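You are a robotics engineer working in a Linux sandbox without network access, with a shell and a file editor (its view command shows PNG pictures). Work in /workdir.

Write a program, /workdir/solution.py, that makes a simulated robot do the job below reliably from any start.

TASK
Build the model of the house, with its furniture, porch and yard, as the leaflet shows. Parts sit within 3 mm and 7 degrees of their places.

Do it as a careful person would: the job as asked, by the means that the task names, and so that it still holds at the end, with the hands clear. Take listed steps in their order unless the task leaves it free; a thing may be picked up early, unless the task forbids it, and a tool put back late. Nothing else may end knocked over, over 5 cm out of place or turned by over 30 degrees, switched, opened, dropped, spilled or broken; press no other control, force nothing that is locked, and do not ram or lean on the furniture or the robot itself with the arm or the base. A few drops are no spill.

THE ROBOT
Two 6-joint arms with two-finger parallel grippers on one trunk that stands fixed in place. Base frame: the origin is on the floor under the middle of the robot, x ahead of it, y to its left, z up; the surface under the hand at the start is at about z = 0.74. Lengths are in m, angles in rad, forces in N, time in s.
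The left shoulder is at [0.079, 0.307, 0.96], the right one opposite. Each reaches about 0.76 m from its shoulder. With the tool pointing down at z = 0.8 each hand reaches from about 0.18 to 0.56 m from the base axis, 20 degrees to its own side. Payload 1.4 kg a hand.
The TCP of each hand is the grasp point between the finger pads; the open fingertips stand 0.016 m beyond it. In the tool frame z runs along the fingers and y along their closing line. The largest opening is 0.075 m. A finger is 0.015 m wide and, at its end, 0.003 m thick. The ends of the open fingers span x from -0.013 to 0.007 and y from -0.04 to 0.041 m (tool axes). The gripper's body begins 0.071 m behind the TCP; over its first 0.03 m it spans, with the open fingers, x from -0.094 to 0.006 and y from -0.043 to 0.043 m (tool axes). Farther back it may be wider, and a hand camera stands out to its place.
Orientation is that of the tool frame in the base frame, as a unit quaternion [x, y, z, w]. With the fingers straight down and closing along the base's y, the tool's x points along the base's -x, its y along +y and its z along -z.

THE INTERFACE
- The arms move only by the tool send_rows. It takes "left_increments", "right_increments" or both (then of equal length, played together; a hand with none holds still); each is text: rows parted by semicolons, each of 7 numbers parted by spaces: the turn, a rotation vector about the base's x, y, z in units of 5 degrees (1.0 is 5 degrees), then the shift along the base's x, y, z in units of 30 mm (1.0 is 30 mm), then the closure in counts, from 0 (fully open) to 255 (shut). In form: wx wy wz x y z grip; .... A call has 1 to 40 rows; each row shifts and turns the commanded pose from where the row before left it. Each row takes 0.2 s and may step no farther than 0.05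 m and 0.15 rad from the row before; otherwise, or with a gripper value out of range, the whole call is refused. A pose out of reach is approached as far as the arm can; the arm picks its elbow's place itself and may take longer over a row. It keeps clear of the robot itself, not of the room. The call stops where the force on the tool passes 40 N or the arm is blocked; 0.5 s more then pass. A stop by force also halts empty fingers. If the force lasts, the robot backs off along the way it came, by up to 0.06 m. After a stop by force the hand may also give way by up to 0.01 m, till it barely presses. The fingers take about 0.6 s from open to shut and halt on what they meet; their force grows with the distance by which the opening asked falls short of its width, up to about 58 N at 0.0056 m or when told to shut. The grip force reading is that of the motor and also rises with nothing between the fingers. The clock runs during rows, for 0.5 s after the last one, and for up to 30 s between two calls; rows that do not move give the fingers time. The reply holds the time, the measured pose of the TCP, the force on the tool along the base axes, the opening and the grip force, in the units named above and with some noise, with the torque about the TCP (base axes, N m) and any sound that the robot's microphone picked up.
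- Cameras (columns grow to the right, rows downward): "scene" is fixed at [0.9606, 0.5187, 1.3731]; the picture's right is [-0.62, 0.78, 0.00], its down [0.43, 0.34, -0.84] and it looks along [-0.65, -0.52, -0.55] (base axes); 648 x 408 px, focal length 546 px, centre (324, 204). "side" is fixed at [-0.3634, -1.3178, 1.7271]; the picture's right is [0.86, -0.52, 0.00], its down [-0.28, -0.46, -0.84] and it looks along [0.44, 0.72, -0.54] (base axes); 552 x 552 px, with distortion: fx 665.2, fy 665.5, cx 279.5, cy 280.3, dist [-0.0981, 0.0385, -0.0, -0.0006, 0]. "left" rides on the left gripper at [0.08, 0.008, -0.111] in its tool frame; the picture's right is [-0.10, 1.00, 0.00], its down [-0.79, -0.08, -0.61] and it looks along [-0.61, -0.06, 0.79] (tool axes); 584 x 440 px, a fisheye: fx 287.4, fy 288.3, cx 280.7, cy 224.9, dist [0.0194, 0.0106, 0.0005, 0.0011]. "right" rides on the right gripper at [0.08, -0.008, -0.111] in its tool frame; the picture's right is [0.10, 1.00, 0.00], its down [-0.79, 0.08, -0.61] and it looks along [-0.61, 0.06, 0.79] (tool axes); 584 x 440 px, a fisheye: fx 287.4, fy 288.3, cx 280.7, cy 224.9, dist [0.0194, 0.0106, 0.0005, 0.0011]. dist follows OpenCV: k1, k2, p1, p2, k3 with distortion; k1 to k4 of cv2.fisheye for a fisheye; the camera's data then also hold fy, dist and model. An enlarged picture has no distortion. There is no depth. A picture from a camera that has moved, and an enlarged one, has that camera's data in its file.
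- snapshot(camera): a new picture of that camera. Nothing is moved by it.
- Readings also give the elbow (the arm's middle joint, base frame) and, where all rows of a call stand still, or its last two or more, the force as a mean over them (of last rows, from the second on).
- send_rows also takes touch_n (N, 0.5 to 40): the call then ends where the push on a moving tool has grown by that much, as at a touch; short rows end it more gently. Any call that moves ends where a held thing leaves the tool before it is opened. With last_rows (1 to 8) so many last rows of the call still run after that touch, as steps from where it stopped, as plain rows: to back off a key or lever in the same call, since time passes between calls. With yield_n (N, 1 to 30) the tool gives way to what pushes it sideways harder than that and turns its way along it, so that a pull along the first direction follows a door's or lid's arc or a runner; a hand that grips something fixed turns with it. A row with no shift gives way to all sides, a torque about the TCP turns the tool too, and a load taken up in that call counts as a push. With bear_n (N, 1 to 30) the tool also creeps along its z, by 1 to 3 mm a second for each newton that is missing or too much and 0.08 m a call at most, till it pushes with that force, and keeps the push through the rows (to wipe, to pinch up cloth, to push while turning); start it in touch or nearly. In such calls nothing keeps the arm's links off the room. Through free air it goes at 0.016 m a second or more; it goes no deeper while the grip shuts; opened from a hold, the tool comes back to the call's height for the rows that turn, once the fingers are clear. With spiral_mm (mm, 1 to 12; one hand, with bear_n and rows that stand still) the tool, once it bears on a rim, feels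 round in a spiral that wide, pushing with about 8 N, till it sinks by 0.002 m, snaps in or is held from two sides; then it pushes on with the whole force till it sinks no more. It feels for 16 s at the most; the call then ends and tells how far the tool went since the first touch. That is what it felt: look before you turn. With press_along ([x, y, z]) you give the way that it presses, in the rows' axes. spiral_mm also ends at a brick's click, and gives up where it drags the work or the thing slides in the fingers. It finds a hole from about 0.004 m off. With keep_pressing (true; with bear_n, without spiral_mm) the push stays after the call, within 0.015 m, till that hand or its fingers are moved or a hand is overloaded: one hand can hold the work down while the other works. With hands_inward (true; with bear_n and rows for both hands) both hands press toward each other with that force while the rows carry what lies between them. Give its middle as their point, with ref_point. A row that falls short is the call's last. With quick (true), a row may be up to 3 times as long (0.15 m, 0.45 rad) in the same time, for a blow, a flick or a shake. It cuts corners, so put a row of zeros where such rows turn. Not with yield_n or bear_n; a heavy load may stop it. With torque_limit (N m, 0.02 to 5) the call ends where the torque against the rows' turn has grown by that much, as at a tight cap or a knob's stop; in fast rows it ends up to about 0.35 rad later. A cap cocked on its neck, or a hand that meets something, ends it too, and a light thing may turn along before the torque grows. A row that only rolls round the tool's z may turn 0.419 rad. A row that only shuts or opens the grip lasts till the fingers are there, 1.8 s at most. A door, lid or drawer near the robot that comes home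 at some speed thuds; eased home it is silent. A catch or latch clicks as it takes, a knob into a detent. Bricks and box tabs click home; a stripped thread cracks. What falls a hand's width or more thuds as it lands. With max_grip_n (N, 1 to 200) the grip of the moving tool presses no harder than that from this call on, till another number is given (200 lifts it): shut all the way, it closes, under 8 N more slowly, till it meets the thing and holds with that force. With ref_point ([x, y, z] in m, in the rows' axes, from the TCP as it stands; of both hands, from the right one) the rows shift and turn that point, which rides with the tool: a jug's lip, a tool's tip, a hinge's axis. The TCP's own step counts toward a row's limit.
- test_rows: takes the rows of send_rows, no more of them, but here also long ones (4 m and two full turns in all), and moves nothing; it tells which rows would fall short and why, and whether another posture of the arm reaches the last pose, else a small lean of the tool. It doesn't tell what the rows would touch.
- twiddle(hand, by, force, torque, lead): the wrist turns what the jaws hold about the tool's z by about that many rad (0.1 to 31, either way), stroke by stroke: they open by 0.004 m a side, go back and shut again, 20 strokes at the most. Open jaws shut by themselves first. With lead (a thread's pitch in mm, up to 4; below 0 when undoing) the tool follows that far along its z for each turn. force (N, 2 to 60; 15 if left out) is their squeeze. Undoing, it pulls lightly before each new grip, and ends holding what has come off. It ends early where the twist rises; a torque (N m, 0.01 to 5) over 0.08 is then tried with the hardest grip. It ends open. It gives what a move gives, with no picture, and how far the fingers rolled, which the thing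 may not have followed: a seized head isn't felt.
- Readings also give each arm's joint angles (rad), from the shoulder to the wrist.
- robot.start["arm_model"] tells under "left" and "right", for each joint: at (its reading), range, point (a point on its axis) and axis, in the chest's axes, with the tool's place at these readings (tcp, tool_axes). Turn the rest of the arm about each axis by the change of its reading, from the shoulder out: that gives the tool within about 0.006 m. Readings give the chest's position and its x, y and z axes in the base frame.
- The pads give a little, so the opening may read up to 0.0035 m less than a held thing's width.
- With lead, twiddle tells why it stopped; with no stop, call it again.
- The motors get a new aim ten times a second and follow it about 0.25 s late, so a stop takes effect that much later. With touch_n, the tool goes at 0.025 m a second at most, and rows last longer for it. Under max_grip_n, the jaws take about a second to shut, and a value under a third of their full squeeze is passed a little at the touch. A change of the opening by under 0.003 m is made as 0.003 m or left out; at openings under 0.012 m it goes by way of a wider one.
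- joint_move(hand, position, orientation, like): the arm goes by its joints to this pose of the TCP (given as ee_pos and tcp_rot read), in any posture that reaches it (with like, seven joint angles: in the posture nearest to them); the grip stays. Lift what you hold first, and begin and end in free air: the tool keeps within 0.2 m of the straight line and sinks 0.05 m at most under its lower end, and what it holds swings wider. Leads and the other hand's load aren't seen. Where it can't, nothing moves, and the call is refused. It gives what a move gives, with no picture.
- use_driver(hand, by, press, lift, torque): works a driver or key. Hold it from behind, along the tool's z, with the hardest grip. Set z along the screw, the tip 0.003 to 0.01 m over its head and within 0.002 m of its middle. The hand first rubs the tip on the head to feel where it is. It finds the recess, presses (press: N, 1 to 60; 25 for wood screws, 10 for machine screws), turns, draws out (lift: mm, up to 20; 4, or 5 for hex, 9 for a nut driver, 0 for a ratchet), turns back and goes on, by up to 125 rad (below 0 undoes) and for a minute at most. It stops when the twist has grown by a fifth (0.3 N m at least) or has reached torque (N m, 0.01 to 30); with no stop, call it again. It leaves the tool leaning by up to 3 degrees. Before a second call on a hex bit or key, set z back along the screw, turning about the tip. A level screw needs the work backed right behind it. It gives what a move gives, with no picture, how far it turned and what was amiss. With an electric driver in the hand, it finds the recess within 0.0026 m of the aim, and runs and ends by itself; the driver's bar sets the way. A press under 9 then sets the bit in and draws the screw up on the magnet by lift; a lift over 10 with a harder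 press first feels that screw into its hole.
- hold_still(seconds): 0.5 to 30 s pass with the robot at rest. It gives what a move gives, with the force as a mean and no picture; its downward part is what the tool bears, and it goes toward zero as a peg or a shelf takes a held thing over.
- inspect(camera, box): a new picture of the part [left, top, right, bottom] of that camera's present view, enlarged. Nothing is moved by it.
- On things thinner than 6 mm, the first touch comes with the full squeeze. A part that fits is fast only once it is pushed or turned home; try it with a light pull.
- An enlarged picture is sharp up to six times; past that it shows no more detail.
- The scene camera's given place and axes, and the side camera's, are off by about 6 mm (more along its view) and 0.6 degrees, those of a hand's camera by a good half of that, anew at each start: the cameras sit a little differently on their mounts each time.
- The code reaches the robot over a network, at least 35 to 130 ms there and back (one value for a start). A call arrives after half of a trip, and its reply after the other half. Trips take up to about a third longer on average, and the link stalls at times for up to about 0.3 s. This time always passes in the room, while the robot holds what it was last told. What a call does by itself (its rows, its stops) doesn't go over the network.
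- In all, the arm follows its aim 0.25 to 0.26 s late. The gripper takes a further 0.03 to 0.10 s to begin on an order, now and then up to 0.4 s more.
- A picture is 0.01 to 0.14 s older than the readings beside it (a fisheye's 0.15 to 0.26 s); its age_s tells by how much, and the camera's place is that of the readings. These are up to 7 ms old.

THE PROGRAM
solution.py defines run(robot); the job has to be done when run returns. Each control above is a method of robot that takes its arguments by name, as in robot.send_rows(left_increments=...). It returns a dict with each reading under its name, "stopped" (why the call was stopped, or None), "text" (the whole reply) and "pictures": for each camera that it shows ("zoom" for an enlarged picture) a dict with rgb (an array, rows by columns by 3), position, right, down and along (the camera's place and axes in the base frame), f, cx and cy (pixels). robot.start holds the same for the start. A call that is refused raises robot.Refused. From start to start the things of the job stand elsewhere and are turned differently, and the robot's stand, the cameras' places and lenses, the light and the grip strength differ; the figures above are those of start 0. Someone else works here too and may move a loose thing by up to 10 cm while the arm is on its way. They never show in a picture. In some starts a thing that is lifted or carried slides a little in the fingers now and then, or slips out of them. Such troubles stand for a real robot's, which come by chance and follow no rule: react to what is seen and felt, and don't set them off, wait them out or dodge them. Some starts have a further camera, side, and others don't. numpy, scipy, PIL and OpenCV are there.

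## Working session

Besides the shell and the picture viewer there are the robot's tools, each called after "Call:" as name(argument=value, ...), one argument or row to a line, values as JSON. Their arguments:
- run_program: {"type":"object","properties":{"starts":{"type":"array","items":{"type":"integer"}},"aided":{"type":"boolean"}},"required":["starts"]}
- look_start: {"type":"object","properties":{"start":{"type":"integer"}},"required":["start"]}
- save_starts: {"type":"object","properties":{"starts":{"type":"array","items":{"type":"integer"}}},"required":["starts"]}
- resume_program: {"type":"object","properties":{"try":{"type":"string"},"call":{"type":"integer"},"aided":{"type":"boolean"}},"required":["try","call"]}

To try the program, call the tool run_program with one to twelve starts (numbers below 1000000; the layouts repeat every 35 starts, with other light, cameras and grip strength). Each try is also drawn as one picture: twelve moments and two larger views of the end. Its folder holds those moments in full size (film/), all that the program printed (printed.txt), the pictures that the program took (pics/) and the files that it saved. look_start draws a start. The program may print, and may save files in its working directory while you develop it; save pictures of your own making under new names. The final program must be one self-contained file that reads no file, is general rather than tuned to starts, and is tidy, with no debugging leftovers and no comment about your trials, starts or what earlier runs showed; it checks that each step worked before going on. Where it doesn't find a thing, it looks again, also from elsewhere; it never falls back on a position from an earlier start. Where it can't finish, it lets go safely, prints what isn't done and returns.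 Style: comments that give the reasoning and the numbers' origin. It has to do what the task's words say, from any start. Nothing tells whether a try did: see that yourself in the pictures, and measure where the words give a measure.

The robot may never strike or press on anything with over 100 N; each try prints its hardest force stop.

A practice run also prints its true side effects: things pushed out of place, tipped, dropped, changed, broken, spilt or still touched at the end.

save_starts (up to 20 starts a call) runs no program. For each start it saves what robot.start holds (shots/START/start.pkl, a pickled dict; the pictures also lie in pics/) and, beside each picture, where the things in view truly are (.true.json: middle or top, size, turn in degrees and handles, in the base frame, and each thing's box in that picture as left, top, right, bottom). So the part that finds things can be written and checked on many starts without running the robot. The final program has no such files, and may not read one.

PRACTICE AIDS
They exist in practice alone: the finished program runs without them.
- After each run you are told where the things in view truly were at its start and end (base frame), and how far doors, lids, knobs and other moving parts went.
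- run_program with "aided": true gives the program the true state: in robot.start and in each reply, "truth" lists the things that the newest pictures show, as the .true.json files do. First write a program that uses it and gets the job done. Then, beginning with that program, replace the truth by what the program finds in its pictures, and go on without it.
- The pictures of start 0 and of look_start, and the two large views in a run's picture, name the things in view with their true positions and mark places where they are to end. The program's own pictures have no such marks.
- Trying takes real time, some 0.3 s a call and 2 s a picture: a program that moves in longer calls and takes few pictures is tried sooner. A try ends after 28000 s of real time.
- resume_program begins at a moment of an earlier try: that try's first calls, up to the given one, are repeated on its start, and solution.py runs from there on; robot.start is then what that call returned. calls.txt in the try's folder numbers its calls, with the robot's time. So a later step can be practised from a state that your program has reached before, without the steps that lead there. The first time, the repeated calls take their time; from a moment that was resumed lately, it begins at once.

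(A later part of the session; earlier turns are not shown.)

```bash
cd /workdir/dev; cat f_plan.py
```

```text
# ----------------------------------------------------------------------------------------------
# Planning: which hand takes a part by which grasp, and the way there. Costs are in units of
# "about as risky as a tool that leans by 45 degrees"; what can't be done costs inf.
# ----------------------------------------------------------------------------------------------

TAKE_GAP, LEAVE_GAP = 14 * MM, 8 * MM  # how much wider than a part the fingers are before and after
STANDOFF = 40 * MM                     # a hand looks at a part from here, and leaves it to here
OVERHEAD = 16 * MM                     # a part arrives this far above where it could touch its seat
MARGIN = 18 * MM                       # what a travelling hand keeps from everything
# From its camera, a hand's fingers are seen between 30 and 55 degrees off the tool's axis.
CLEAR_VIEW, BEHIND_FINGERS = 18 * DEG, 42 * DEG
SPARES = 0.05, 0, -0.03                # rad kept from the joints' ends: as a rule, and if need be; room shrinks alike
REGRASP = 5                            # the cost of changing the grasp on the way


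class Part(Body):
    def __init__(self, kind, T=None, parent=None):
        super().__init__(kind.shape, T, parent)
        self.kind, self.lost = kind, T is None
        self.shunned = []  # the grasps that have failed on it
        self.alarm = GONE  # the support below which it is doubted
        self.searches = self.reseats = self.failures = 0
        self.buried = False  # it sits badly, and what covers it has to come off
        self.squared = None  # in a hand: how it was meant to sit in the fingers

    @property
    def placed(self):
        """Whether it has ever been seen."""
        return self.local is not None

    @property
    def seated(self):
        return isinstance(self.parent, Part)

    @property
    def play(self):
        """How it may stand in a seat, as a covariance: the narrower its foot, the more it can lean and turn."""
        x, y, _ = np.ptp(self.shape.corners[self.shape.corners[:, 2] <= 0], axis=0) / MM
        axes = np.kron(np.eye(2), self.local[:3, :3])
        return axes @ spread(np.minimum((30 / y, 30 / x, 80 / max(x, y)), 3.5), (0.8, 0.8, 0.4)) @ axes.T

    def square(self):
        """The pads draw a held part between them and square it up; it can only slide and turn along them."""
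        self.local = nudged(self.squared, difference(self.local, self.squared) * (0, 1, 0, 1, 0, 1))

    def near(self, other, margin=0):
        return length(self.middle - other.middle) < self.shape.radius + margin


class Seat(Part):
    """A place for a part. Its gates are the heights at which the part has to be threaded on its way down."""

    def __init__(self, kind, local, parent, gates=None, below=None):
        super().__init__(kind, local, parent)
        self.gates, self.below = gates or (kind.depth,), below  # below is the seat of what it is on

    def above(self, height):
        return shifted(self.T, self.parent.T[:3, 2] * height)

    @property
    def ideal(self):
        """Where it would be if what it is on had no play."""
        return self.below.ideal @ self.local if self.below else self.T

    def way_round(self, part):
        turns = self.kind.turns
        return turns[length(difference(inv(self.T) @ part.T, turns)[:, :3]).argmin()]

    def landing(self, part):
        """Where a part comes to stand that is let go just above it."""
        turn = self.way_round(part)
        return self.T @ nudged(turn, difference(inv(self.T) @ part.T, turn) * (0, 0, 1, 1, 1, 0))

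    def misfit(self, part):
        """How far the part's middle is from its ideal place, and by how much it is turned."""
        T, turned = inv(self.ideal) @ part.T, inv(self.T @ self.way_round(part)) @ part.T
        turns = length(difference(turned, np.eye(4))[:3]) if len(self.kind.turns) <= 4 else angle(T[:3, 2], Z)
        return length(apply(T, self.shape.middle) - self.shape.middle), turns

    def holds(self, part):
        """Whether the part is down in it, whatever it makes of the play."""
        *aside, height = apply(inv(self.T), part.T[:3, 3])
        return part.kind is self.kind and np.hypot(*aside) < 4.5 * MM and abs(height) < 3 * MM and self.misfit(part)[1] < 9 * DEG

    def true(self, part):
        """The task allows 3 mm and 7 degrees. Some is kept for the error of measuring, and for the play of what the floor carries."""
        return all(np.less(self.misfit(part), ((1.4 if self.kind is FLOOR else 2.4) * MM, 5 * DEG)))

    def tolerates(self, part):
        return all(np.less(self.misfit(part), (2.9 * MM, 6.5 * DEG)))


def backed(tool, distance=STANDOFF):
    return tool @ pose(p=-Z * distance)


def rate(arm, tools, openings, obstacles, spare):
    """The cost of each row of tool poses; its first pose is the one at the work."""
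    shape = tools.shape[:-3]
    tools, openings = tools.reshape(-1, *tools.shape[-3:]), np.broadcast_to(openings, shape).ravel().clip(None, WIDEST)
    cost, ease, room = np.full(len(tools), np.inf), np.ones(len(tools)), np.ones(len(tools))
    ok = np.flatnonzero((slack(joints_for(arm.side, tools[:, 0])) > -0.35) & (tools[:, 0, 2, 2] < 0.3))
    for k in range(tools.shape[1]):
        if len(ok):
            q = arm.joints(tools[ok, k], 2)
            ease[ok] = np.minimum(ease[ok], slack(q))
            q, ok = q[ease[ok] > spare], ok[ease[ok] > spare]
        if len(ok):
            room[ok] = np.minimum(room[ok], arm.clearance(q, openings[ok], obstacles))
            ok = ok[room[ok] > (spare - 0.05) * 0.03]
    cost[ok] = ((angle(tools[ok, 0, :3, 2], -Z) / (45 * DEG)) ** 2 + 2 * (1 - np.minimum(ease[ok] / 0.3, 1)) ** 2
                + 2 * (1 - np.minimum(room[ok] / (5 * MM), 1)) ** 2)
    return cost.reshape(shape)


def take_costs(arm, kind, T, grasps, widths, obstacles, spare=SPARES[0]):
    """For a part that stands at T: by grasp and by the way round."""
    tools = T @ kind.turns @ grasps[:, None]
    ways = np.stack([tools, backed(tools), shifted(tools, Z * (kind.depth + 10 * MM))], 2)
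    return rate(arm, ways, widths[:, None] + TAKE_GAP, obstacles, spare)


def put_costs(arm, seat, grasps, widths, obstacles, spare=SPARES[0], short=0):
    """By grasp and by the way round. The part is let go short of its seat by this much."""
    held = seat.kind.turns @ grasps[:, None]
    low = seat.above(short) @ held
    ways = np.stack([low, seat.above(seat.gates[0] + OVERHEAD) @ held, backed(low, STANDOFF / 2)], 2)
    return rate(arm, ways, widths[:, None] + LEAVE_GAP, obstacles, spare)


def route(arm, goal, obstacles):
    """Joint angles to go through to goal, keeping a margin from all things, except near the two ends."""
    ends = np.array([arm.q, goal])
    load = arm.cargo
    opening = arm.opening if arm.load else max(arm.opening, WIDEST * (1 - arm.grip / 255))
    room = arm.clearances(ends, opening, obstacles, load)

    def free(q):
        need = (room - MM + slope * length((q[:, None] - ends) * LEVERS)[..., None]).min(1).clip(None, margin)
        return (arm.clearances(q, opening, obstacles, load) >= need).all(1)

    tools = arm.tool(ends)
    exits = [way for d in (0.03, 0.06, 0.1) for way in (shifted(tools, Z * d), backed(tools, d))]
    for slope, count, margin in ((0.25, 0, MARGIN), (0.25, 150, MARGIN), (0.1, 400, MARGIN), (0.05, 400, MARGIN / 2), (0, 400, MARGIN / 3)):
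        between = ends[0] + RANDOM.uniform(-0.2, 1.2, (count, 1)).clip(0, 1) * (ends[1] - ends[0])
        between += RANDOM.normal(size=(count, 6)) * RANDOM.uniform(0, 0.35, (count, 1))
        nodes = arm.joints(np.concatenate([*exits, shifted(arm.tool(between), RANDOM.uniform(0, 0.18, (count, 1)) * Z)]), 1)
        nodes = np.vstack([arm.trail[-8 if count else -1:], nodes[slack(nodes) > 0]])
        nodes = np.vstack([ends, nodes[free(nodes)][:70]])
        span = length((nodes[:, None] - nodes) * LEVERS)
        cost, sound = span + 0.04, set()
        # Legs are checked only as the shortest way comes to need them.
        for _ in range(150):
            distance, before = dijkstra(cost, indices=0, return_predecessors=True)
            if np.isinf(distance[1]):
                break
            path = [1]
            while path[0]:
                path.insert(0, before[path[0]])
            for a, b in itertools.pairwise(path):
                if (a, b) not in sound and not free(np.linspace(nodes[a], nodes[b], int(span[a, b] / 0.01) + 3)).all():
                    cost[a, b] = cost[b, a] = np.inf
                    break
                sound.add((a, b))
            else:
                return nodes[path[1:]]
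    raise NoWay(f'the {arm.name} arm has no free way')


def viewpoints(arm, target, distances, obstacles, bearing=CLEAR_VIEW):
    """The joint angles from which the hand's camera has target at this angle from the tool's axis."""
    azimuth, pitch, roll, distance = (v.ravel() for v in np.meshgrid(
        np.arange(0, 360, 20) * DEG, np.arange(10, 81, 14) * DEG, np.array([0, -35, 35, -70, 70]) * DEG, distances))
    sight = about(2, azimuth) @ about(1, -pitch) @ about(2, roll)
    R = sight @ about(1, bearing) @ DOWN
    q = arm.joints(pose(R, target + sight[:, :, 2] * distance[:, None] - R @ inv(arm.hand.local)[:3, 3]), 2)
    q = q[slack(q) > 0.1]
    return q[arm.clearance(q, WIDEST, obstacles, arm.cargo) > MARGIN] if len(q) else q


def telling(eye, body, others, blind):
    """How many of a body's edge points show from eye, and how well they tell its place along blind."""
    points, along = body.shape.seen_edges(apply(inv(body.T), eye), body.shape.radius / 16)
    sight = apply(body.T, points) - eye
    across = unit(np.cross(sight, along @ body.T[:3, :3].T))[cast(others, eye, unit(sight)) > length(sight) - 0.3 * MM]
    return (0.08 + (across @ blind) ** 2).sum()


def meetings(giver, taker, given, taken, widths, part, obstacles):
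    """The giver's joint angles at which both hands can have the part by these grasps, or None."""
    places = np.array(list(itertools.product((0.27, 0.33, 0.39), (-0.12, -0.04, 0.04, 0.12), (0.88, 0.93, 0.98, 1.03))))
    poses = pose(Rotation.random(6000, RANDOM).as_matrix(), RANDOM.choice(places, 6000)) @ pose(p=-part.shape.middle)
    poses = poses[(slack(joints_for(giver.side, poses @ given)) > 0.1) & (slack(joints_for(taker.side, poses @ taken)) > 0.1)]
    if not len(poses):
        return None
    cost = poses[:, 2, 3] * 10  # the lower, the shorter a fall
    for arm, grasp, width in zip((giver, taker), (given, taken), widths):
        cost = cost + rate(arm, np.stack([poses @ grasp, backed(poses @ grasp)], 1), width + TAKE_GAP, obstacles, 0.15)
    for k in np.argsort(cost)[:min(12, np.isfinite(cost).sum())]:
        q = giver.joints(poses[k] @ given)
        taking = taker.joints(np.array([poses[k] @ taken, backed(poses[k] @ taken)]))
        if (gaps(apply(poses[k], part.shape.skin(8 * MM)), 0, obstacles).min() > 15 * MM
                and taker.clearance(taking, widths[1] + TAKE_GAP, giver.bodies(q, widths[0] + LEAVE_GAP)).min() > 2 * MM):
            return q
    return None


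def next_move(arms, part, seat, spots, obstacles, spare):
    """The first move of the cheapest way to get a part into its seat.

    ('take', arm, grasp, width), ('put', arm, seat, turn) or ('pass', giver, q, taker, grasp, width).
    If no one grasp will do, the part is set down at one of the spots, or changes hands, or both.
    """
    kind, holder = part.kind, next((arm for arm in arms if arm.load is part), None)
    grasps, widths, costs = kind.grasps
    if spare < SPARES[0] and not holder:  # where the usual grasps won't do, one between them may
        pinch = pose(p=Z * Kind.PINCH)
        changes = RANDOM.uniform(-1, 1, (3, len(grasps), 6)) * six((0, 5, 0), (2, 0, 2))
        grasps = np.concatenate([grasps, *(grasps @ pinch @ nudged(np.eye(4), changes) @ inv(pinch))])
        widths, costs = np.tile(widths, 4), np.r_[costs, np.tile(costs + 0.3, 3)]
    for grasp in part.shunned:
        costs = costs + 1.5 * np.exp(-length(difference(kind.turns @ grasps[:, None], grasp) / six(20, 6)).min(1) ** 2)
    if holder:
        own = inv(part.local)[None], np.array([holder.opening + MM])
        starts = {holder: (np.zeros(1), *own)}
    else:
        taking = {arm: take_costs(arm, kind, part.T, grasps, widths, obstacles, spare) + costs[:, None] for arm in arms}
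        starts = {arm: (cost.min(1), grasps, widths) for arm, cost in taking.items()}
    allowance = (min(spare, 0), kind.drop) if holder else (SPARES[0], 0)
    options = []

    def offer(cost, arm, i, move):
        if np.isfinite(cost):
            grasp = None if holder else kind.turns[taking[arm][i].argmin()] @ grasps[i]
            options.append((cost, move if holder else ('take', arm, grasp, widths[i])))

    def offer_puts(place, then):
        for arm, (cost, held, held_widths) in starts.items():
            some = np.flatnonzero(np.isfinite(cost))
            if len(some):
                total = put_costs(arm, place, held[some], held_widths[some], obstacles, *allowance) + cost[some, None] + then
                i, k = np.unravel_index(total.argmin(), total.shape)
                offer(total.min(), arm, some[i], ('put', arm, place, kind.turns[k]))

    def best():
        return min(options, key=lambda option: option[0], default=(np.inf, None))

    offer_puts(seat, 0)
    if spots and best()[0] > REGRASP + 3:
        finish = {arm: put_costs(arm, seat, grasps, widths, obstacles).min(1) + costs for arm in arms}
        useful = []
        for spot in spots():
            then = min((take_costs(arm, kind, spot.T, grasps[ok], widths[ok], obstacles).min(1) + cost[ok]).min(initial=np.inf)
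                       for arm, cost in finish.items() for ok in [np.isfinite(cost)])
            if np.isfinite(then) and (holder or length(spot.middle - part.middle) > 5 * MM):
                useful.append((spot, then + REGRASP))
                offer_puts(*useful[-1])
            if len(options) > 8:
                break
        if best()[0] > 2 * REGRASP + 5:
            for giver, (cost, held, held_widths) in starts.items():
                taker = next(arm for arm in arms if arm is not giver)
                onward = np.min([finish[taker]] + [put_costs(taker, spot, grasps, widths, obstacles).min(1) + then + costs
                                                   for spot, then in useful[:4]], 0)
                for total, i, grasp, width in passes(kind, (cost, held, held_widths), (onward, grasps, widths))[:25]:
                    q = meetings(giver, taker, held[i], grasp, (held_widths[i], width), part, obstacles)
                    if q is not None:
                        offer(total + REGRASP, giver, i, ('pass', giver, q, taker, grasp, width))
                        break
    if not options:
        raise NoWay(f'no grasp brings the {kind.name} to its place')
    return best()[1]


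def passes(kind, giving, taking):
    """Pairs of grasps that leave room for both hands, cheapest first: cost, giver's number, grasp, width."""
    (cost, held, held_widths), (onward, grasps, widths) = giving, taking
    turns = kind.turns[::max(1, len(kind.turns) // 4)]
    takers = np.flatnonzero(np.isfinite(onward))
    takers = takers[np.argsort(onward[takers] + RANDOM.random(len(takers)))[:70]]
    pairs = []
    for i in np.argsort(cost + RANDOM.random(len(cost)))[:min(20, np.isfinite(cost).sum())] if len(takers) else ():
        giver = [Body(hand_shape(round((held_widths[i] + LEAVE_GAP) / MM)), held[i])]
        tools = turns[:, None] @ grasps[takers]
        room = gaps(apply(tools, hand_points(np.minimum(widths[takers] + TAKE_GAP, WIDEST))), HAND_RADII, giver).min(2)
        pairs += [(cost[i] + onward[takers[j]] + 2 * (1 - min(room[k, j] / (10 * MM), 1)), i, tools[k, j], widths[takers[j]])
                  for k, j in zip(*np.nonzero(room > 3 * MM))]
    return sorted(pairs, key=lambda pair: pair[0])
```

View /workdir/runs/027_start51/film.png

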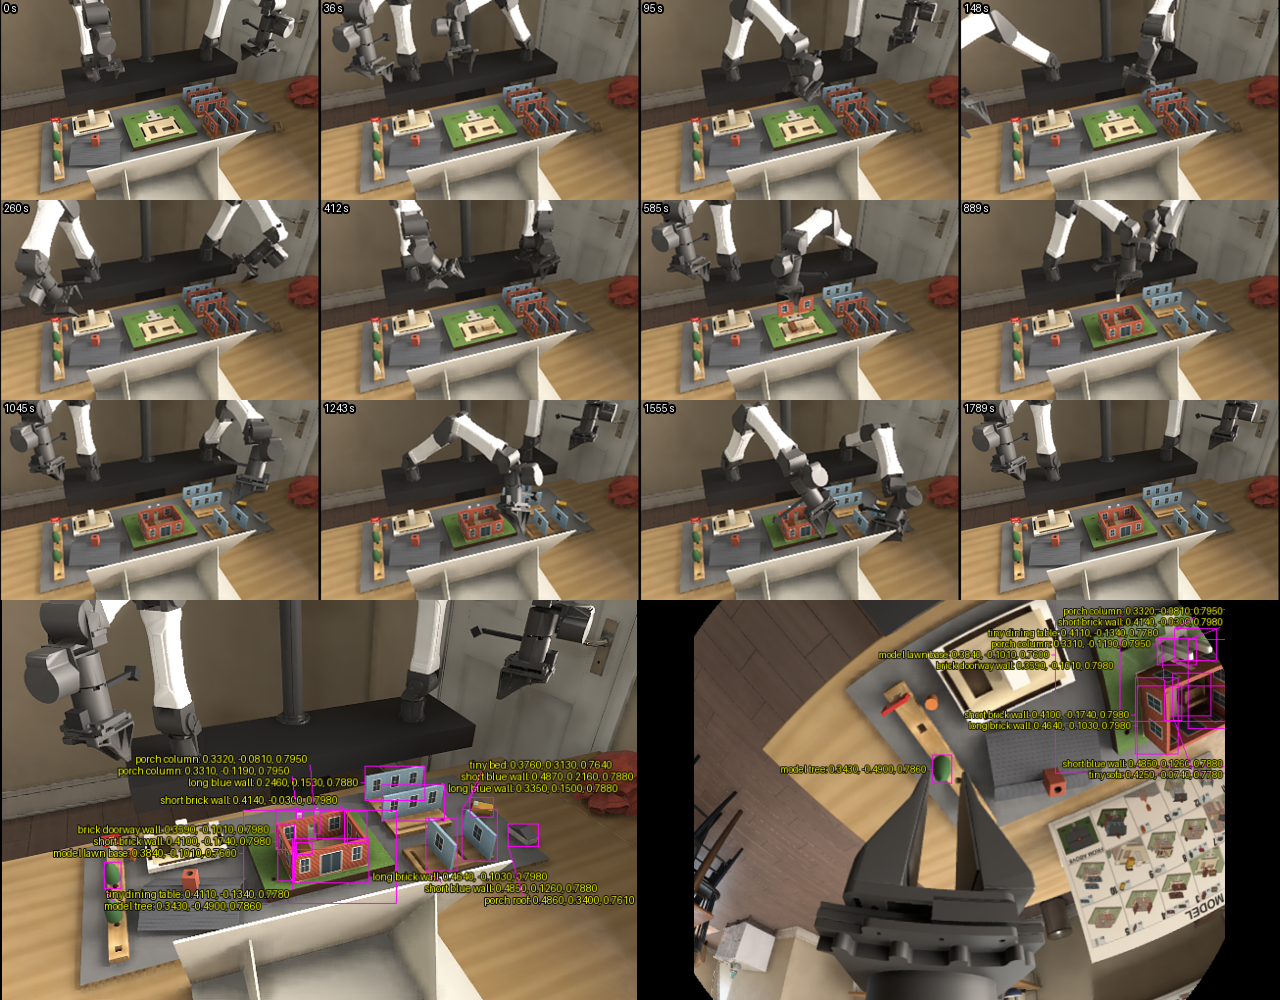

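```bash
cd /workdir/dev; cat e_find.py; ./lg 027_start51 0 40 | head -60
```

```text
# ----------------------------------------------------------------------------------------------
# Finding: many poses of a shape are scored against all pictures at once, and the best are bred on.
# ----------------------------------------------------------------------------------------------

# The paints as the cameras show them in middling light.
COLOURS = {'beige': (206, 183, 141), 'blue': (90, 100, 104), 'brick': (106, 58, 43), 'brown': (78, 50, 31),
           'chimney': (128, 64, 49), 'green': (103, 128, 68), 'grey': (85, 81, 76), 'leaf': (59, 81, 47),
           'orange': (200, 115, 60), 'red': (172, 85, 70), 'rug': (66, 38, 28), 'slate': (95, 91, 90),
           'sofa': (105, 81, 52), 'tan': (105, 80, 55), 'trunk': (55, 43, 26), 'white': (178, 162, 138),
           'yellow': (158, 122, 42)}
# Directions all round, about 14 degrees apart.
LOOKS = (about(2, np.arange(200) * 2.39996) @ about(1, np.arccos(np.linspace(0.995, -0.995, 200))))[:, :, 2]
SAMPLES = 48
FAN = np.cos((np.arange(8)[:, None] - np.arange(0, 8, 2)) * np.pi / 8) ** 2  # how much each edge direction has of four others
# The scores from which a find is worth a closer look, is believed after one, and needs none; no wrong pose gets the last.
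FOUND, LIKELY, SURE, CERTAIN = 0.19, 0.28, 0.36, 0.6


def tone(rgb):
    """Hue and brightness, in units of how much light and shade change them."""
    r, g, b = np.moveaxis(np.log(np.asarray(rgb, np.float32) + 10), -1, 0)
    return np.stack([(r - g) / 0.15, (b - g) / 0.18, (r + g + b) / 3 / 0.55], -1)


@functools.cache
def appearance(shape, look):
    """What shows of a shape from one direction: rows of edge point, its direction, face point, its tone."""
    eye = shape.middle + LOOKS[look] * max(0.25, 2 * shape.radius)
    points, along = shape.seen_edges(eye, shape.radius / 16)
    rays = unit(RANDOM.uniform(shape.low, shape.high, (400, 3)) - eye)
    reach = shape.cast(eye, rays)
    faces = eye + rays[np.isfinite(reach)] * reach[np.isfinite(reach), None]
    faces = [(*point, *tone(COLOURS[name])) for point, name in zip(faces, shape.colours(faces)) if name] or [(np.nan,) * 6]
    return np.c_[np.resize(RANDOM.permutation(np.c_[points, unit(along)]), (SAMPLES, 6)), np.resize(faces, (SAMPLES, 6))].astype(np.float32)


def edge_maps(view):
    """For each pixel, how far it is (in thirds of a pixel) to an edge of each of eight directions."""
    gain = 8 / np.sqrt((view.image.mean(2, keepdims=True) + 40) / 160)
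    dx, dy = (cv2.Sobel(view.image, cv2.CV_32F, *order, scale=1 / 8) * gain for order in ((1, 0), (0, 1)))
    floor = max(16, 2.5 * np.median(np.hypot(dx, dy).max(2)))  # well above this camera's grain
    edges = cv2.Canny(dx.astype(np.int16), dy.astype(np.int16), floor, 1.7 * floor, L2gradient=True) > 0
    slant = np.arctan2(2 * (dx * dy).sum(2), (dx * dx - dy * dy).sum(2)) / 2 + np.pi / 2
    maps = [cv2.distanceTransform(np.uint8(~edges | (np.abs(np.sin(slant - k * np.pi / 8)) > 0.33)), cv2.DIST_L2, 3)
            for k in range(8)]
    return np.minimum(3 * np.stack(maps, -1), 255).astype(np.uint8)


class Search:
    """Some pictures, and the bodies that are known to stand in them."""
    STEP = 4  # pixels between the rays that tell what the known bodies hide

    def __init__(self, views, known):
        self.views, self.known = views, list(known)
        self.edges, self.tones = [edge_maps(view) for view in views], [tone(view.image) for view in views]
        grids = [np.stack(np.meshgrid(*(np.arange(0, n, self.STEP) + 1.5 for n in view.size)), -1) for view in views]
        self.rays = [view.rays(grid).reshape(-1, 3) for view, grid in zip(views, grids)]
        self.depths = [view.depth(rays, known).reshape(grid.shape[:2]) for view, rays, grid in zip(views, self.rays, grids)]
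        for view in views:
            view.claim(known, known)

    def add(self, body):
        self.known.append(body)
        for view, rays, depth in zip(self.views, self.rays, self.depths):
            np.minimum(depth, body.cast(view.eye, rays).reshape(depth.shape), out=depth)
            view.claim([body], self.known, anew=False)

    def prospects(self, shape, middles):
        """By view and by place: the pixel of a shape's middle, the pixels to a metre there, and whether it shows."""
        for view, depth in zip(self.views, self.depths):
            sight = apply(inv(view.camera.T), middles)
            pixels, density = view.pixels(sight), view.f[0] / length(sight)
            u, v = (pixels + 0.5).clip(0, view.size - 1).astype(int).T
            clear = view.inside(pixels) & (depth[v // self.STEP, u // self.STEP] > length(sight))
            near = view.inside(pixels, -0.7 * shape.radius * density) & (sight[:, 2] > 0)
            yield u, v, density, clear * 0.5 + near * 0.5

    def score(self, shape, poses, blur, rough=False):
        """How well the shape shows at each pose, from 0 to 1, with edges allowed to be off by blur.

        A rough score makes do with a quarter of the samples, in each pose's three best views.
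        """
        total, weight = np.zeros(len(poses)), np.zeros(len(poses))
        samples = SAMPLES // 4 if rough else SAMPLES
        _, _, densities, shown = np.stack(list(self.prospects(shape, apply(poses, shape.middle))), 1)
        ranks = np.argsort(np.argsort(-densities * shown, 0), 0)
        used = (shown > 0) & (ranks < (3 if rough else 8))
        for view, edges, tones, depth, density, some in zip(self.views, self.edges, self.tones, self.depths, densities, used):
            for chunk in np.array_split(np.flatnonzero(some), some.sum() // 2000 + 1) if some.any() else ():
                M = (inv(view.camera.T) @ poses[chunk]).astype(np.float32)
                looks, which = np.unique((-apply(M, shape.middle)[:, None] @ M[:, :3, :3] @ LOOKS.T)[:, 0].argmax(1), return_inverse=True)
                rows = np.array([appearance(shape, look)[:samples] for look in looks])[which]

                def lookup(points):
                    pixels = np.nan_to_num(view.pixels(points), nan=-9)
                    u, v = np.moveaxis((pixels + 0.5).clip(0, view.size - 1).astype(int), -1, 0)
                    return pixels, u, v, view.inside(pixels) & (depth[v // self.STEP, u // self.STEP] > length(points) - 8 * MM)

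                points = apply(M, rows[..., :3])
                pixels, u, v, seen = lookup(points)
                k = direction(view.pixels(points + 1e-3 * rows[..., 3:6] @ M[:, :3, :3].swapaxes(1, 2)) - pixels)
                width = 3 * np.maximum(blur * density[chunk], 1.2)[:, None]
                along, across = (np.exp(-0.5 * (edges[v, u, (k + n) % 8] / width) ** 2) for n in (0, 4))
                # In clutter there are edges of every direction; those across count against.
                telling = seen * np.where(view.claimed(pixels, k), 0.2, 1)
                hits = (along - 0.4 * along * across) * telling * (telling > 0.5)
                line = hits.sum(1) / (telling.sum(1) + 1)
                # Long lines of other things fit a shape's edges of one direction only; so its worst direction counts, too.
                worst = (((hits[:, None] @ FAN[k])[:, 0] + line[:, None]) / ((telling[:, None] @ FAN[k])[:, 0] + 1)).min(1)
                line = np.sqrt(line * worst)
                _, u, v, lit = lookup(apply(M, rows[:, :samples // 2, 6:9]))
                alike = np.nan_to_num(np.exp(-0.5 * length(tones[v, u] - rows[:, :samples // 2, 9:]) ** 2))
                paint = ((alike * lit).sum(1) + 0.5) / (lit.sum(1) + 1)
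                # A picture counts as far as it shows the shape whole and large.
                share = seen.mean(1) * np.minimum(shape.radius * density[chunk] / 30, 1)
                total[chunk] += share * line * (0.25 + 0.75 * paint)
                weight[chunk] += share
        return total / (weight + 0.15)

    def likely(self, shape, places):
        """The places, raised onto what is under them; first those with the shape's colours and edges all round."""
        places = np.c_[places[:, :2], self.ground(places)]
        paints = tone([COLOURS[solid.colour] for solid in shape.solids if solid.colour])
        sums = np.zeros((3, len(places)))
        prospects = self.prospects(shape, places + Z * 0.6 * (shape.high - shape.low).min())
        for edges, tones, (u, v, density, shown) in zip(self.edges, self.tones, prospects):
            radius = shape.radius * density
            weight = (shown == 1) * np.minimum(radius / 30, 1) ** 2
            sums += (weight, weight * np.exp(-0.5 * length(tones[v, u][:, None] - paints).min(1) ** 2),
                     weight * np.exp(-0.5 * (edges[v, u] / (3 * 0.6 * radius[:, None])) ** 2).mean(1))
        return places[np.argsort(-sums[1] * sums[2] / (sums[0] + 0.15) ** 2)]

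    def ground(self, points):
        """The height of the known bodies under these points."""
        sky = np.r_[points.mean(0)[:2], 100]
        rays = unit(points - sky)
        return 100 + rays[:, 2] * cast(self.known, sky, rays)

    def seeds(self, kind, rests, places):
        """The poses of a kind resting in these ways at these places, turned all round."""
        step = min(1.3 * grid_step(kind.shape) / kind.shape.radius, 30 * DEG)
        poses = []
        for rest in rests:
            full = 2 * np.pi / (len(kind.turns) if abs(rest[2, 2]) > 0.99 else 1)
            turns = about(2, np.linspace(0, full, int(np.ceil(full / step)), endpoint=False))
            poses.append((pose(turns[:, None], places) @ rest).reshape(-1, 4, 4))
        return np.concatenate(poses)

    def breed(self, shape, seeds, scatter, blur, keep=4):
        """The best few distinct poses near the seeds. scatter is how far off a seed may be."""
        if len(seeds) > 3000:
            seeds = seeds[np.argsort(-self.score(shape, seeds, blur, rough=True))[:max(1000, len(seeds) // 40)]]
        poses = distinct(shape, seeds[np.argsort(-self.score(shape, seeds, blur))], 2 * blur, 12 * keep)
        centring = pose(p=shape.middle)
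        for narrowing, count in ((0.8, 8), (0.6, 5), (0.45, 3), (0.3, 2), (0.2, 1)):
            changes = RANDOM.normal(size=(len(poses), 32, 6)) * scatter * narrowing
            changes[:, 0] = 0
            changes[:, :12, [0, 1, 5]] = 0  # most things stand level on what is under them
            children = nudged(poses[:, None] @ centring, changes) @ inv(centring)
            scores = self.score(shape, children.reshape(-1, 4, 4), blur * narrowing).reshape(len(poses), -1)
            poses = children[np.arange(len(poses)), scores.argmax(1)][np.argsort(-scores.max(1))]
            poses = distinct(shape, poses, blur, count * keep)
        return poses

    def sound(self, shape, poses):
        """1 for a pose that rests on the known bodies; less if it hangs in the air or sticks in them."""
        inside = (gaps(apply(poses, shape.core), 0, self.known) < -0.5 * MM).mean(1)
        resting = gaps(apply(poses, shape.skin(6 * MM)), 0, self.known).min(1) < 4 * MM
        return np.clip(1.25 - 4 * inside, 0, 1) * np.where(resting, 1, 0.6)

    def polish(self, shape, poses, covariance, reach):
        """Fit each of these poses; the best score and pose."""
        results = []
        for T in poses:
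            body = Body(shape, T)
            fit([(view, body) for view in self.views], self.known, {body: (T, covariance)}, reach)
            results.append(body.T)
        scores = self.score(shape, np.array(results), 0.7 * MM) * self.sound(shape, np.array(results))
        return scores.max(), results[scores.argmax()]

    def best(self, shape, seeds, scatter, blur):
        return self.polish(shape, self.breed(shape, seeds, scatter, blur), np.diag(scatter ** 2), 0.7 * blur)

    def find(self, kind, rests, places):
        """The best score and pose of a part that lies loose at one of these places."""
        step = grid_step(kind.shape)
        tilt = min(8, 0.25 / kind.shape.radius)  # what a step of the mat's height does to a part of this size
        scatter = six((tilt, tilt, min(12, 0.6 * step / kind.shape.radius / DEG)), (0.6 * step / MM, 0.6 * step / MM, 3))
        return self.best(kind.shape, self.seeds(kind, rests, places), scatter, 0.6 * step)

    def near(self, kind, T, loose):
        """The best score and pose of a part that is about at T, but may lean, face the other way or, if loose, lie anyhow."""
        shape = kind.shape
        scatter = six(min(10, 0.4 / shape.radius), 4)
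        ways = [T] + [T @ at(yaw=180)] * (len(kind.turns) == 1)
        poses = [self.breed(shape, scattered(way, np.diag((1.5 * scatter) ** 2), 1500), scatter, 3 * MM) for way in ways]
        results = [self.polish(shape, [T, *np.concatenate(poses)], np.diag(scatter ** 2), 2.5 * MM)]
        if loose and results[0][0] < CERTAIN:
            places = grid(shape, *(apply(T, shape.middle) + np.array([[-0.6], [0.7]]) * shape.radius))
            places[:, 2] = self.ground(places)
            results += [self.find(kind, [rest], places) for rest in kind.rests]
        return max(results, key=lambda result: result[0])


def lattice(xs, ys, yaws):
    x, y, yaw = (v.ravel() for v in np.meshgrid(xs, ys, yaws))
    return at(x, y, 0, yaw)


def grid_step(shape):
    return max(5 * MM, shape.radius / 12)


def grid(shape, low, high):
    """Places over a rectangle of the table, as close as a search for this shape needs them."""
    x, y = np.meshgrid(*(np.arange(a, b, grid_step(shape)) for a, b in zip(low[:2], high[:2])))
    return np.c_[x.ravel(), y.ravel(), np.full(x.size, TABLE_TOP)]
   travel left 1 2.1s [0 -0.2 0.1 -0.3 0.6 2.2]
  base search 0.39 (382.6 -131.0 793.0 yaw -93.8 lean 5.7)
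  base search 0.62 (385.0 -96.7 766.1 yaw -91.9 lean 0.1)
  m1 c4 p[5] ok 0.0s lawn_base 0.75/342 | cam[4.9 3.2 1.8 8.2 11.5 2.5]
   travel left 1 2.6s [0 0.4 -0.1 0.1 -0.6 -3.8]
  base search 0.38 (387.5 -92.5 770.3 yaw -92.1 lean 0.1)
  m2 c6 p[6] ok 0.0s lawn_base 0.74/346 | cam[-0.1 -0.1 0.2 -3.3 -3.6 0.7]
   travel left 1 3.6s [0.2 -0.1 -0.3 -0.5 0.2 1.2]
  base search 0.40 (387.8 -95.8 771.3 yaw -91.6 lean 0.7)
  m3 c8 p[7] ok 0.0s lawn_base 0.74/347 | cam[-0.4 -0.3 -0.1 -4.1 1.1 -0.5]
   travel left 1 2.4s [-0.4 -0.1 0.3 -0.1 -0.3 -0.3]
  base search 0.39 (382.0 -98.6 771.3 yaw -92.0 lean 0.8)
  m4 c10 p[8] ok 0.0s lawn_base 0.76/379 | cam[0.3 -0.7 0.1 -0.5 0.3 -2.2]
   travel left 1 2.1s [0.5 0 -0.3 -0.3 -0.9 -1.6]
  base search 0.36 (387.7 -96.4 771.6 yaw -91.5 lean 0.2)
  m5 c12 p[9] ok 0.0s lawn_base 0.73/354 | cam[0.1 0.1 -0.2 -1.9 0.4 -0.1]
   travel left 1 2.2s [0.1 0.1 0.1 -0.9 1 -0.6]
  fingers left [0.64] [0.1 0.2 0.2 -0.7 4 -0.9]
   travel right 1 2.1s [0.4 0.2 -0.3 0 0.4 0.8]
  base search 0.49 (383.5 -100.1 762.3 yaw -88.2 lean 0.8)
  m6 c21 p[12] ok 0.0s lawn_base 0.76/330 | cam[0.8 -0.3 -3.7 -9.7 6.3 6 ]
   travel right 1 2.8s [-0.2 0.4 0.2 -2 -0.5 -1.1]
  base search 0.37 (385.4 -98.1 776.7 yaw -91.8 lean 0.7)
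  m7 c23 p[13] ok 0.0s lawn_base 0.75/348 | cam[-0.7 0.1 -0.1 0.3 4.3 -6.7]
   travel right 1 3.7s [-0.3 -0.3 0.2 0.4 -0.9 -0.2]
  base search 0.37 (382.1 -99.9 769.6 yaw -92.2 lean 0.8)
  m8 c25 p[14] ok 0.0s lawn_base 0.76/327 | cam[0.7 -0.3 0.2 2.2 0.8 0 ]
   travel right 1 2.1s [0.1 0.4 0.1 -0.1 0.4 -1.6]
  base search 0.37 (385.3 -98.8 770.7 yaw -92.0 lean 0.8)
  m9 c27 p[15] ok 0.0s lawn_base 0.75/365 | cam[0.3 -0.6 0.1 -3.3 0.2 -2 ]
   travel right 1 2.2s [-0.3 0.3 -0.2 -1.7 0.6 -0.2]
  base search 0.34 (384.8 -97.5 771.1 yaw -92.3 lean 0.6)
  m10 c29 p[16] ok 0.0s lawn_base 0.74/342 | cam[0.1 0.2 0.3 1 0.8 -0.1]
   travel right 1 0.9s [0.1 -0.1 -0.4 1.5 0.2 0.7]
  fingers right [0.6] [0.5 -0.7 -0.8 3.6 2 -4 ]
   travel left 3 5.4s [0.1 -0.2 0.1 -1.3 1 1.1]
  m11 c38 p[19] ok 0.0s lawn_base 0.75/327 | cam[-0.2 -0.1 0 0 -0.3 0 ]
  tray (370.1 -95.7 749.3 yaw -1.8 lean 0.0)
   travel right 1 2.5s [-0.2 0.5 0.1 -0.9 -0.4 0.1]
  m12 c40 p[20] ok 0.3s lawn_base 0.75/280 | cam[0.4 0.2 0.1 0.5 2.7 -2 ]
   travel right 1 1.4s [0.1 -0.2 0.1 0.3 1.1 0.4]
```

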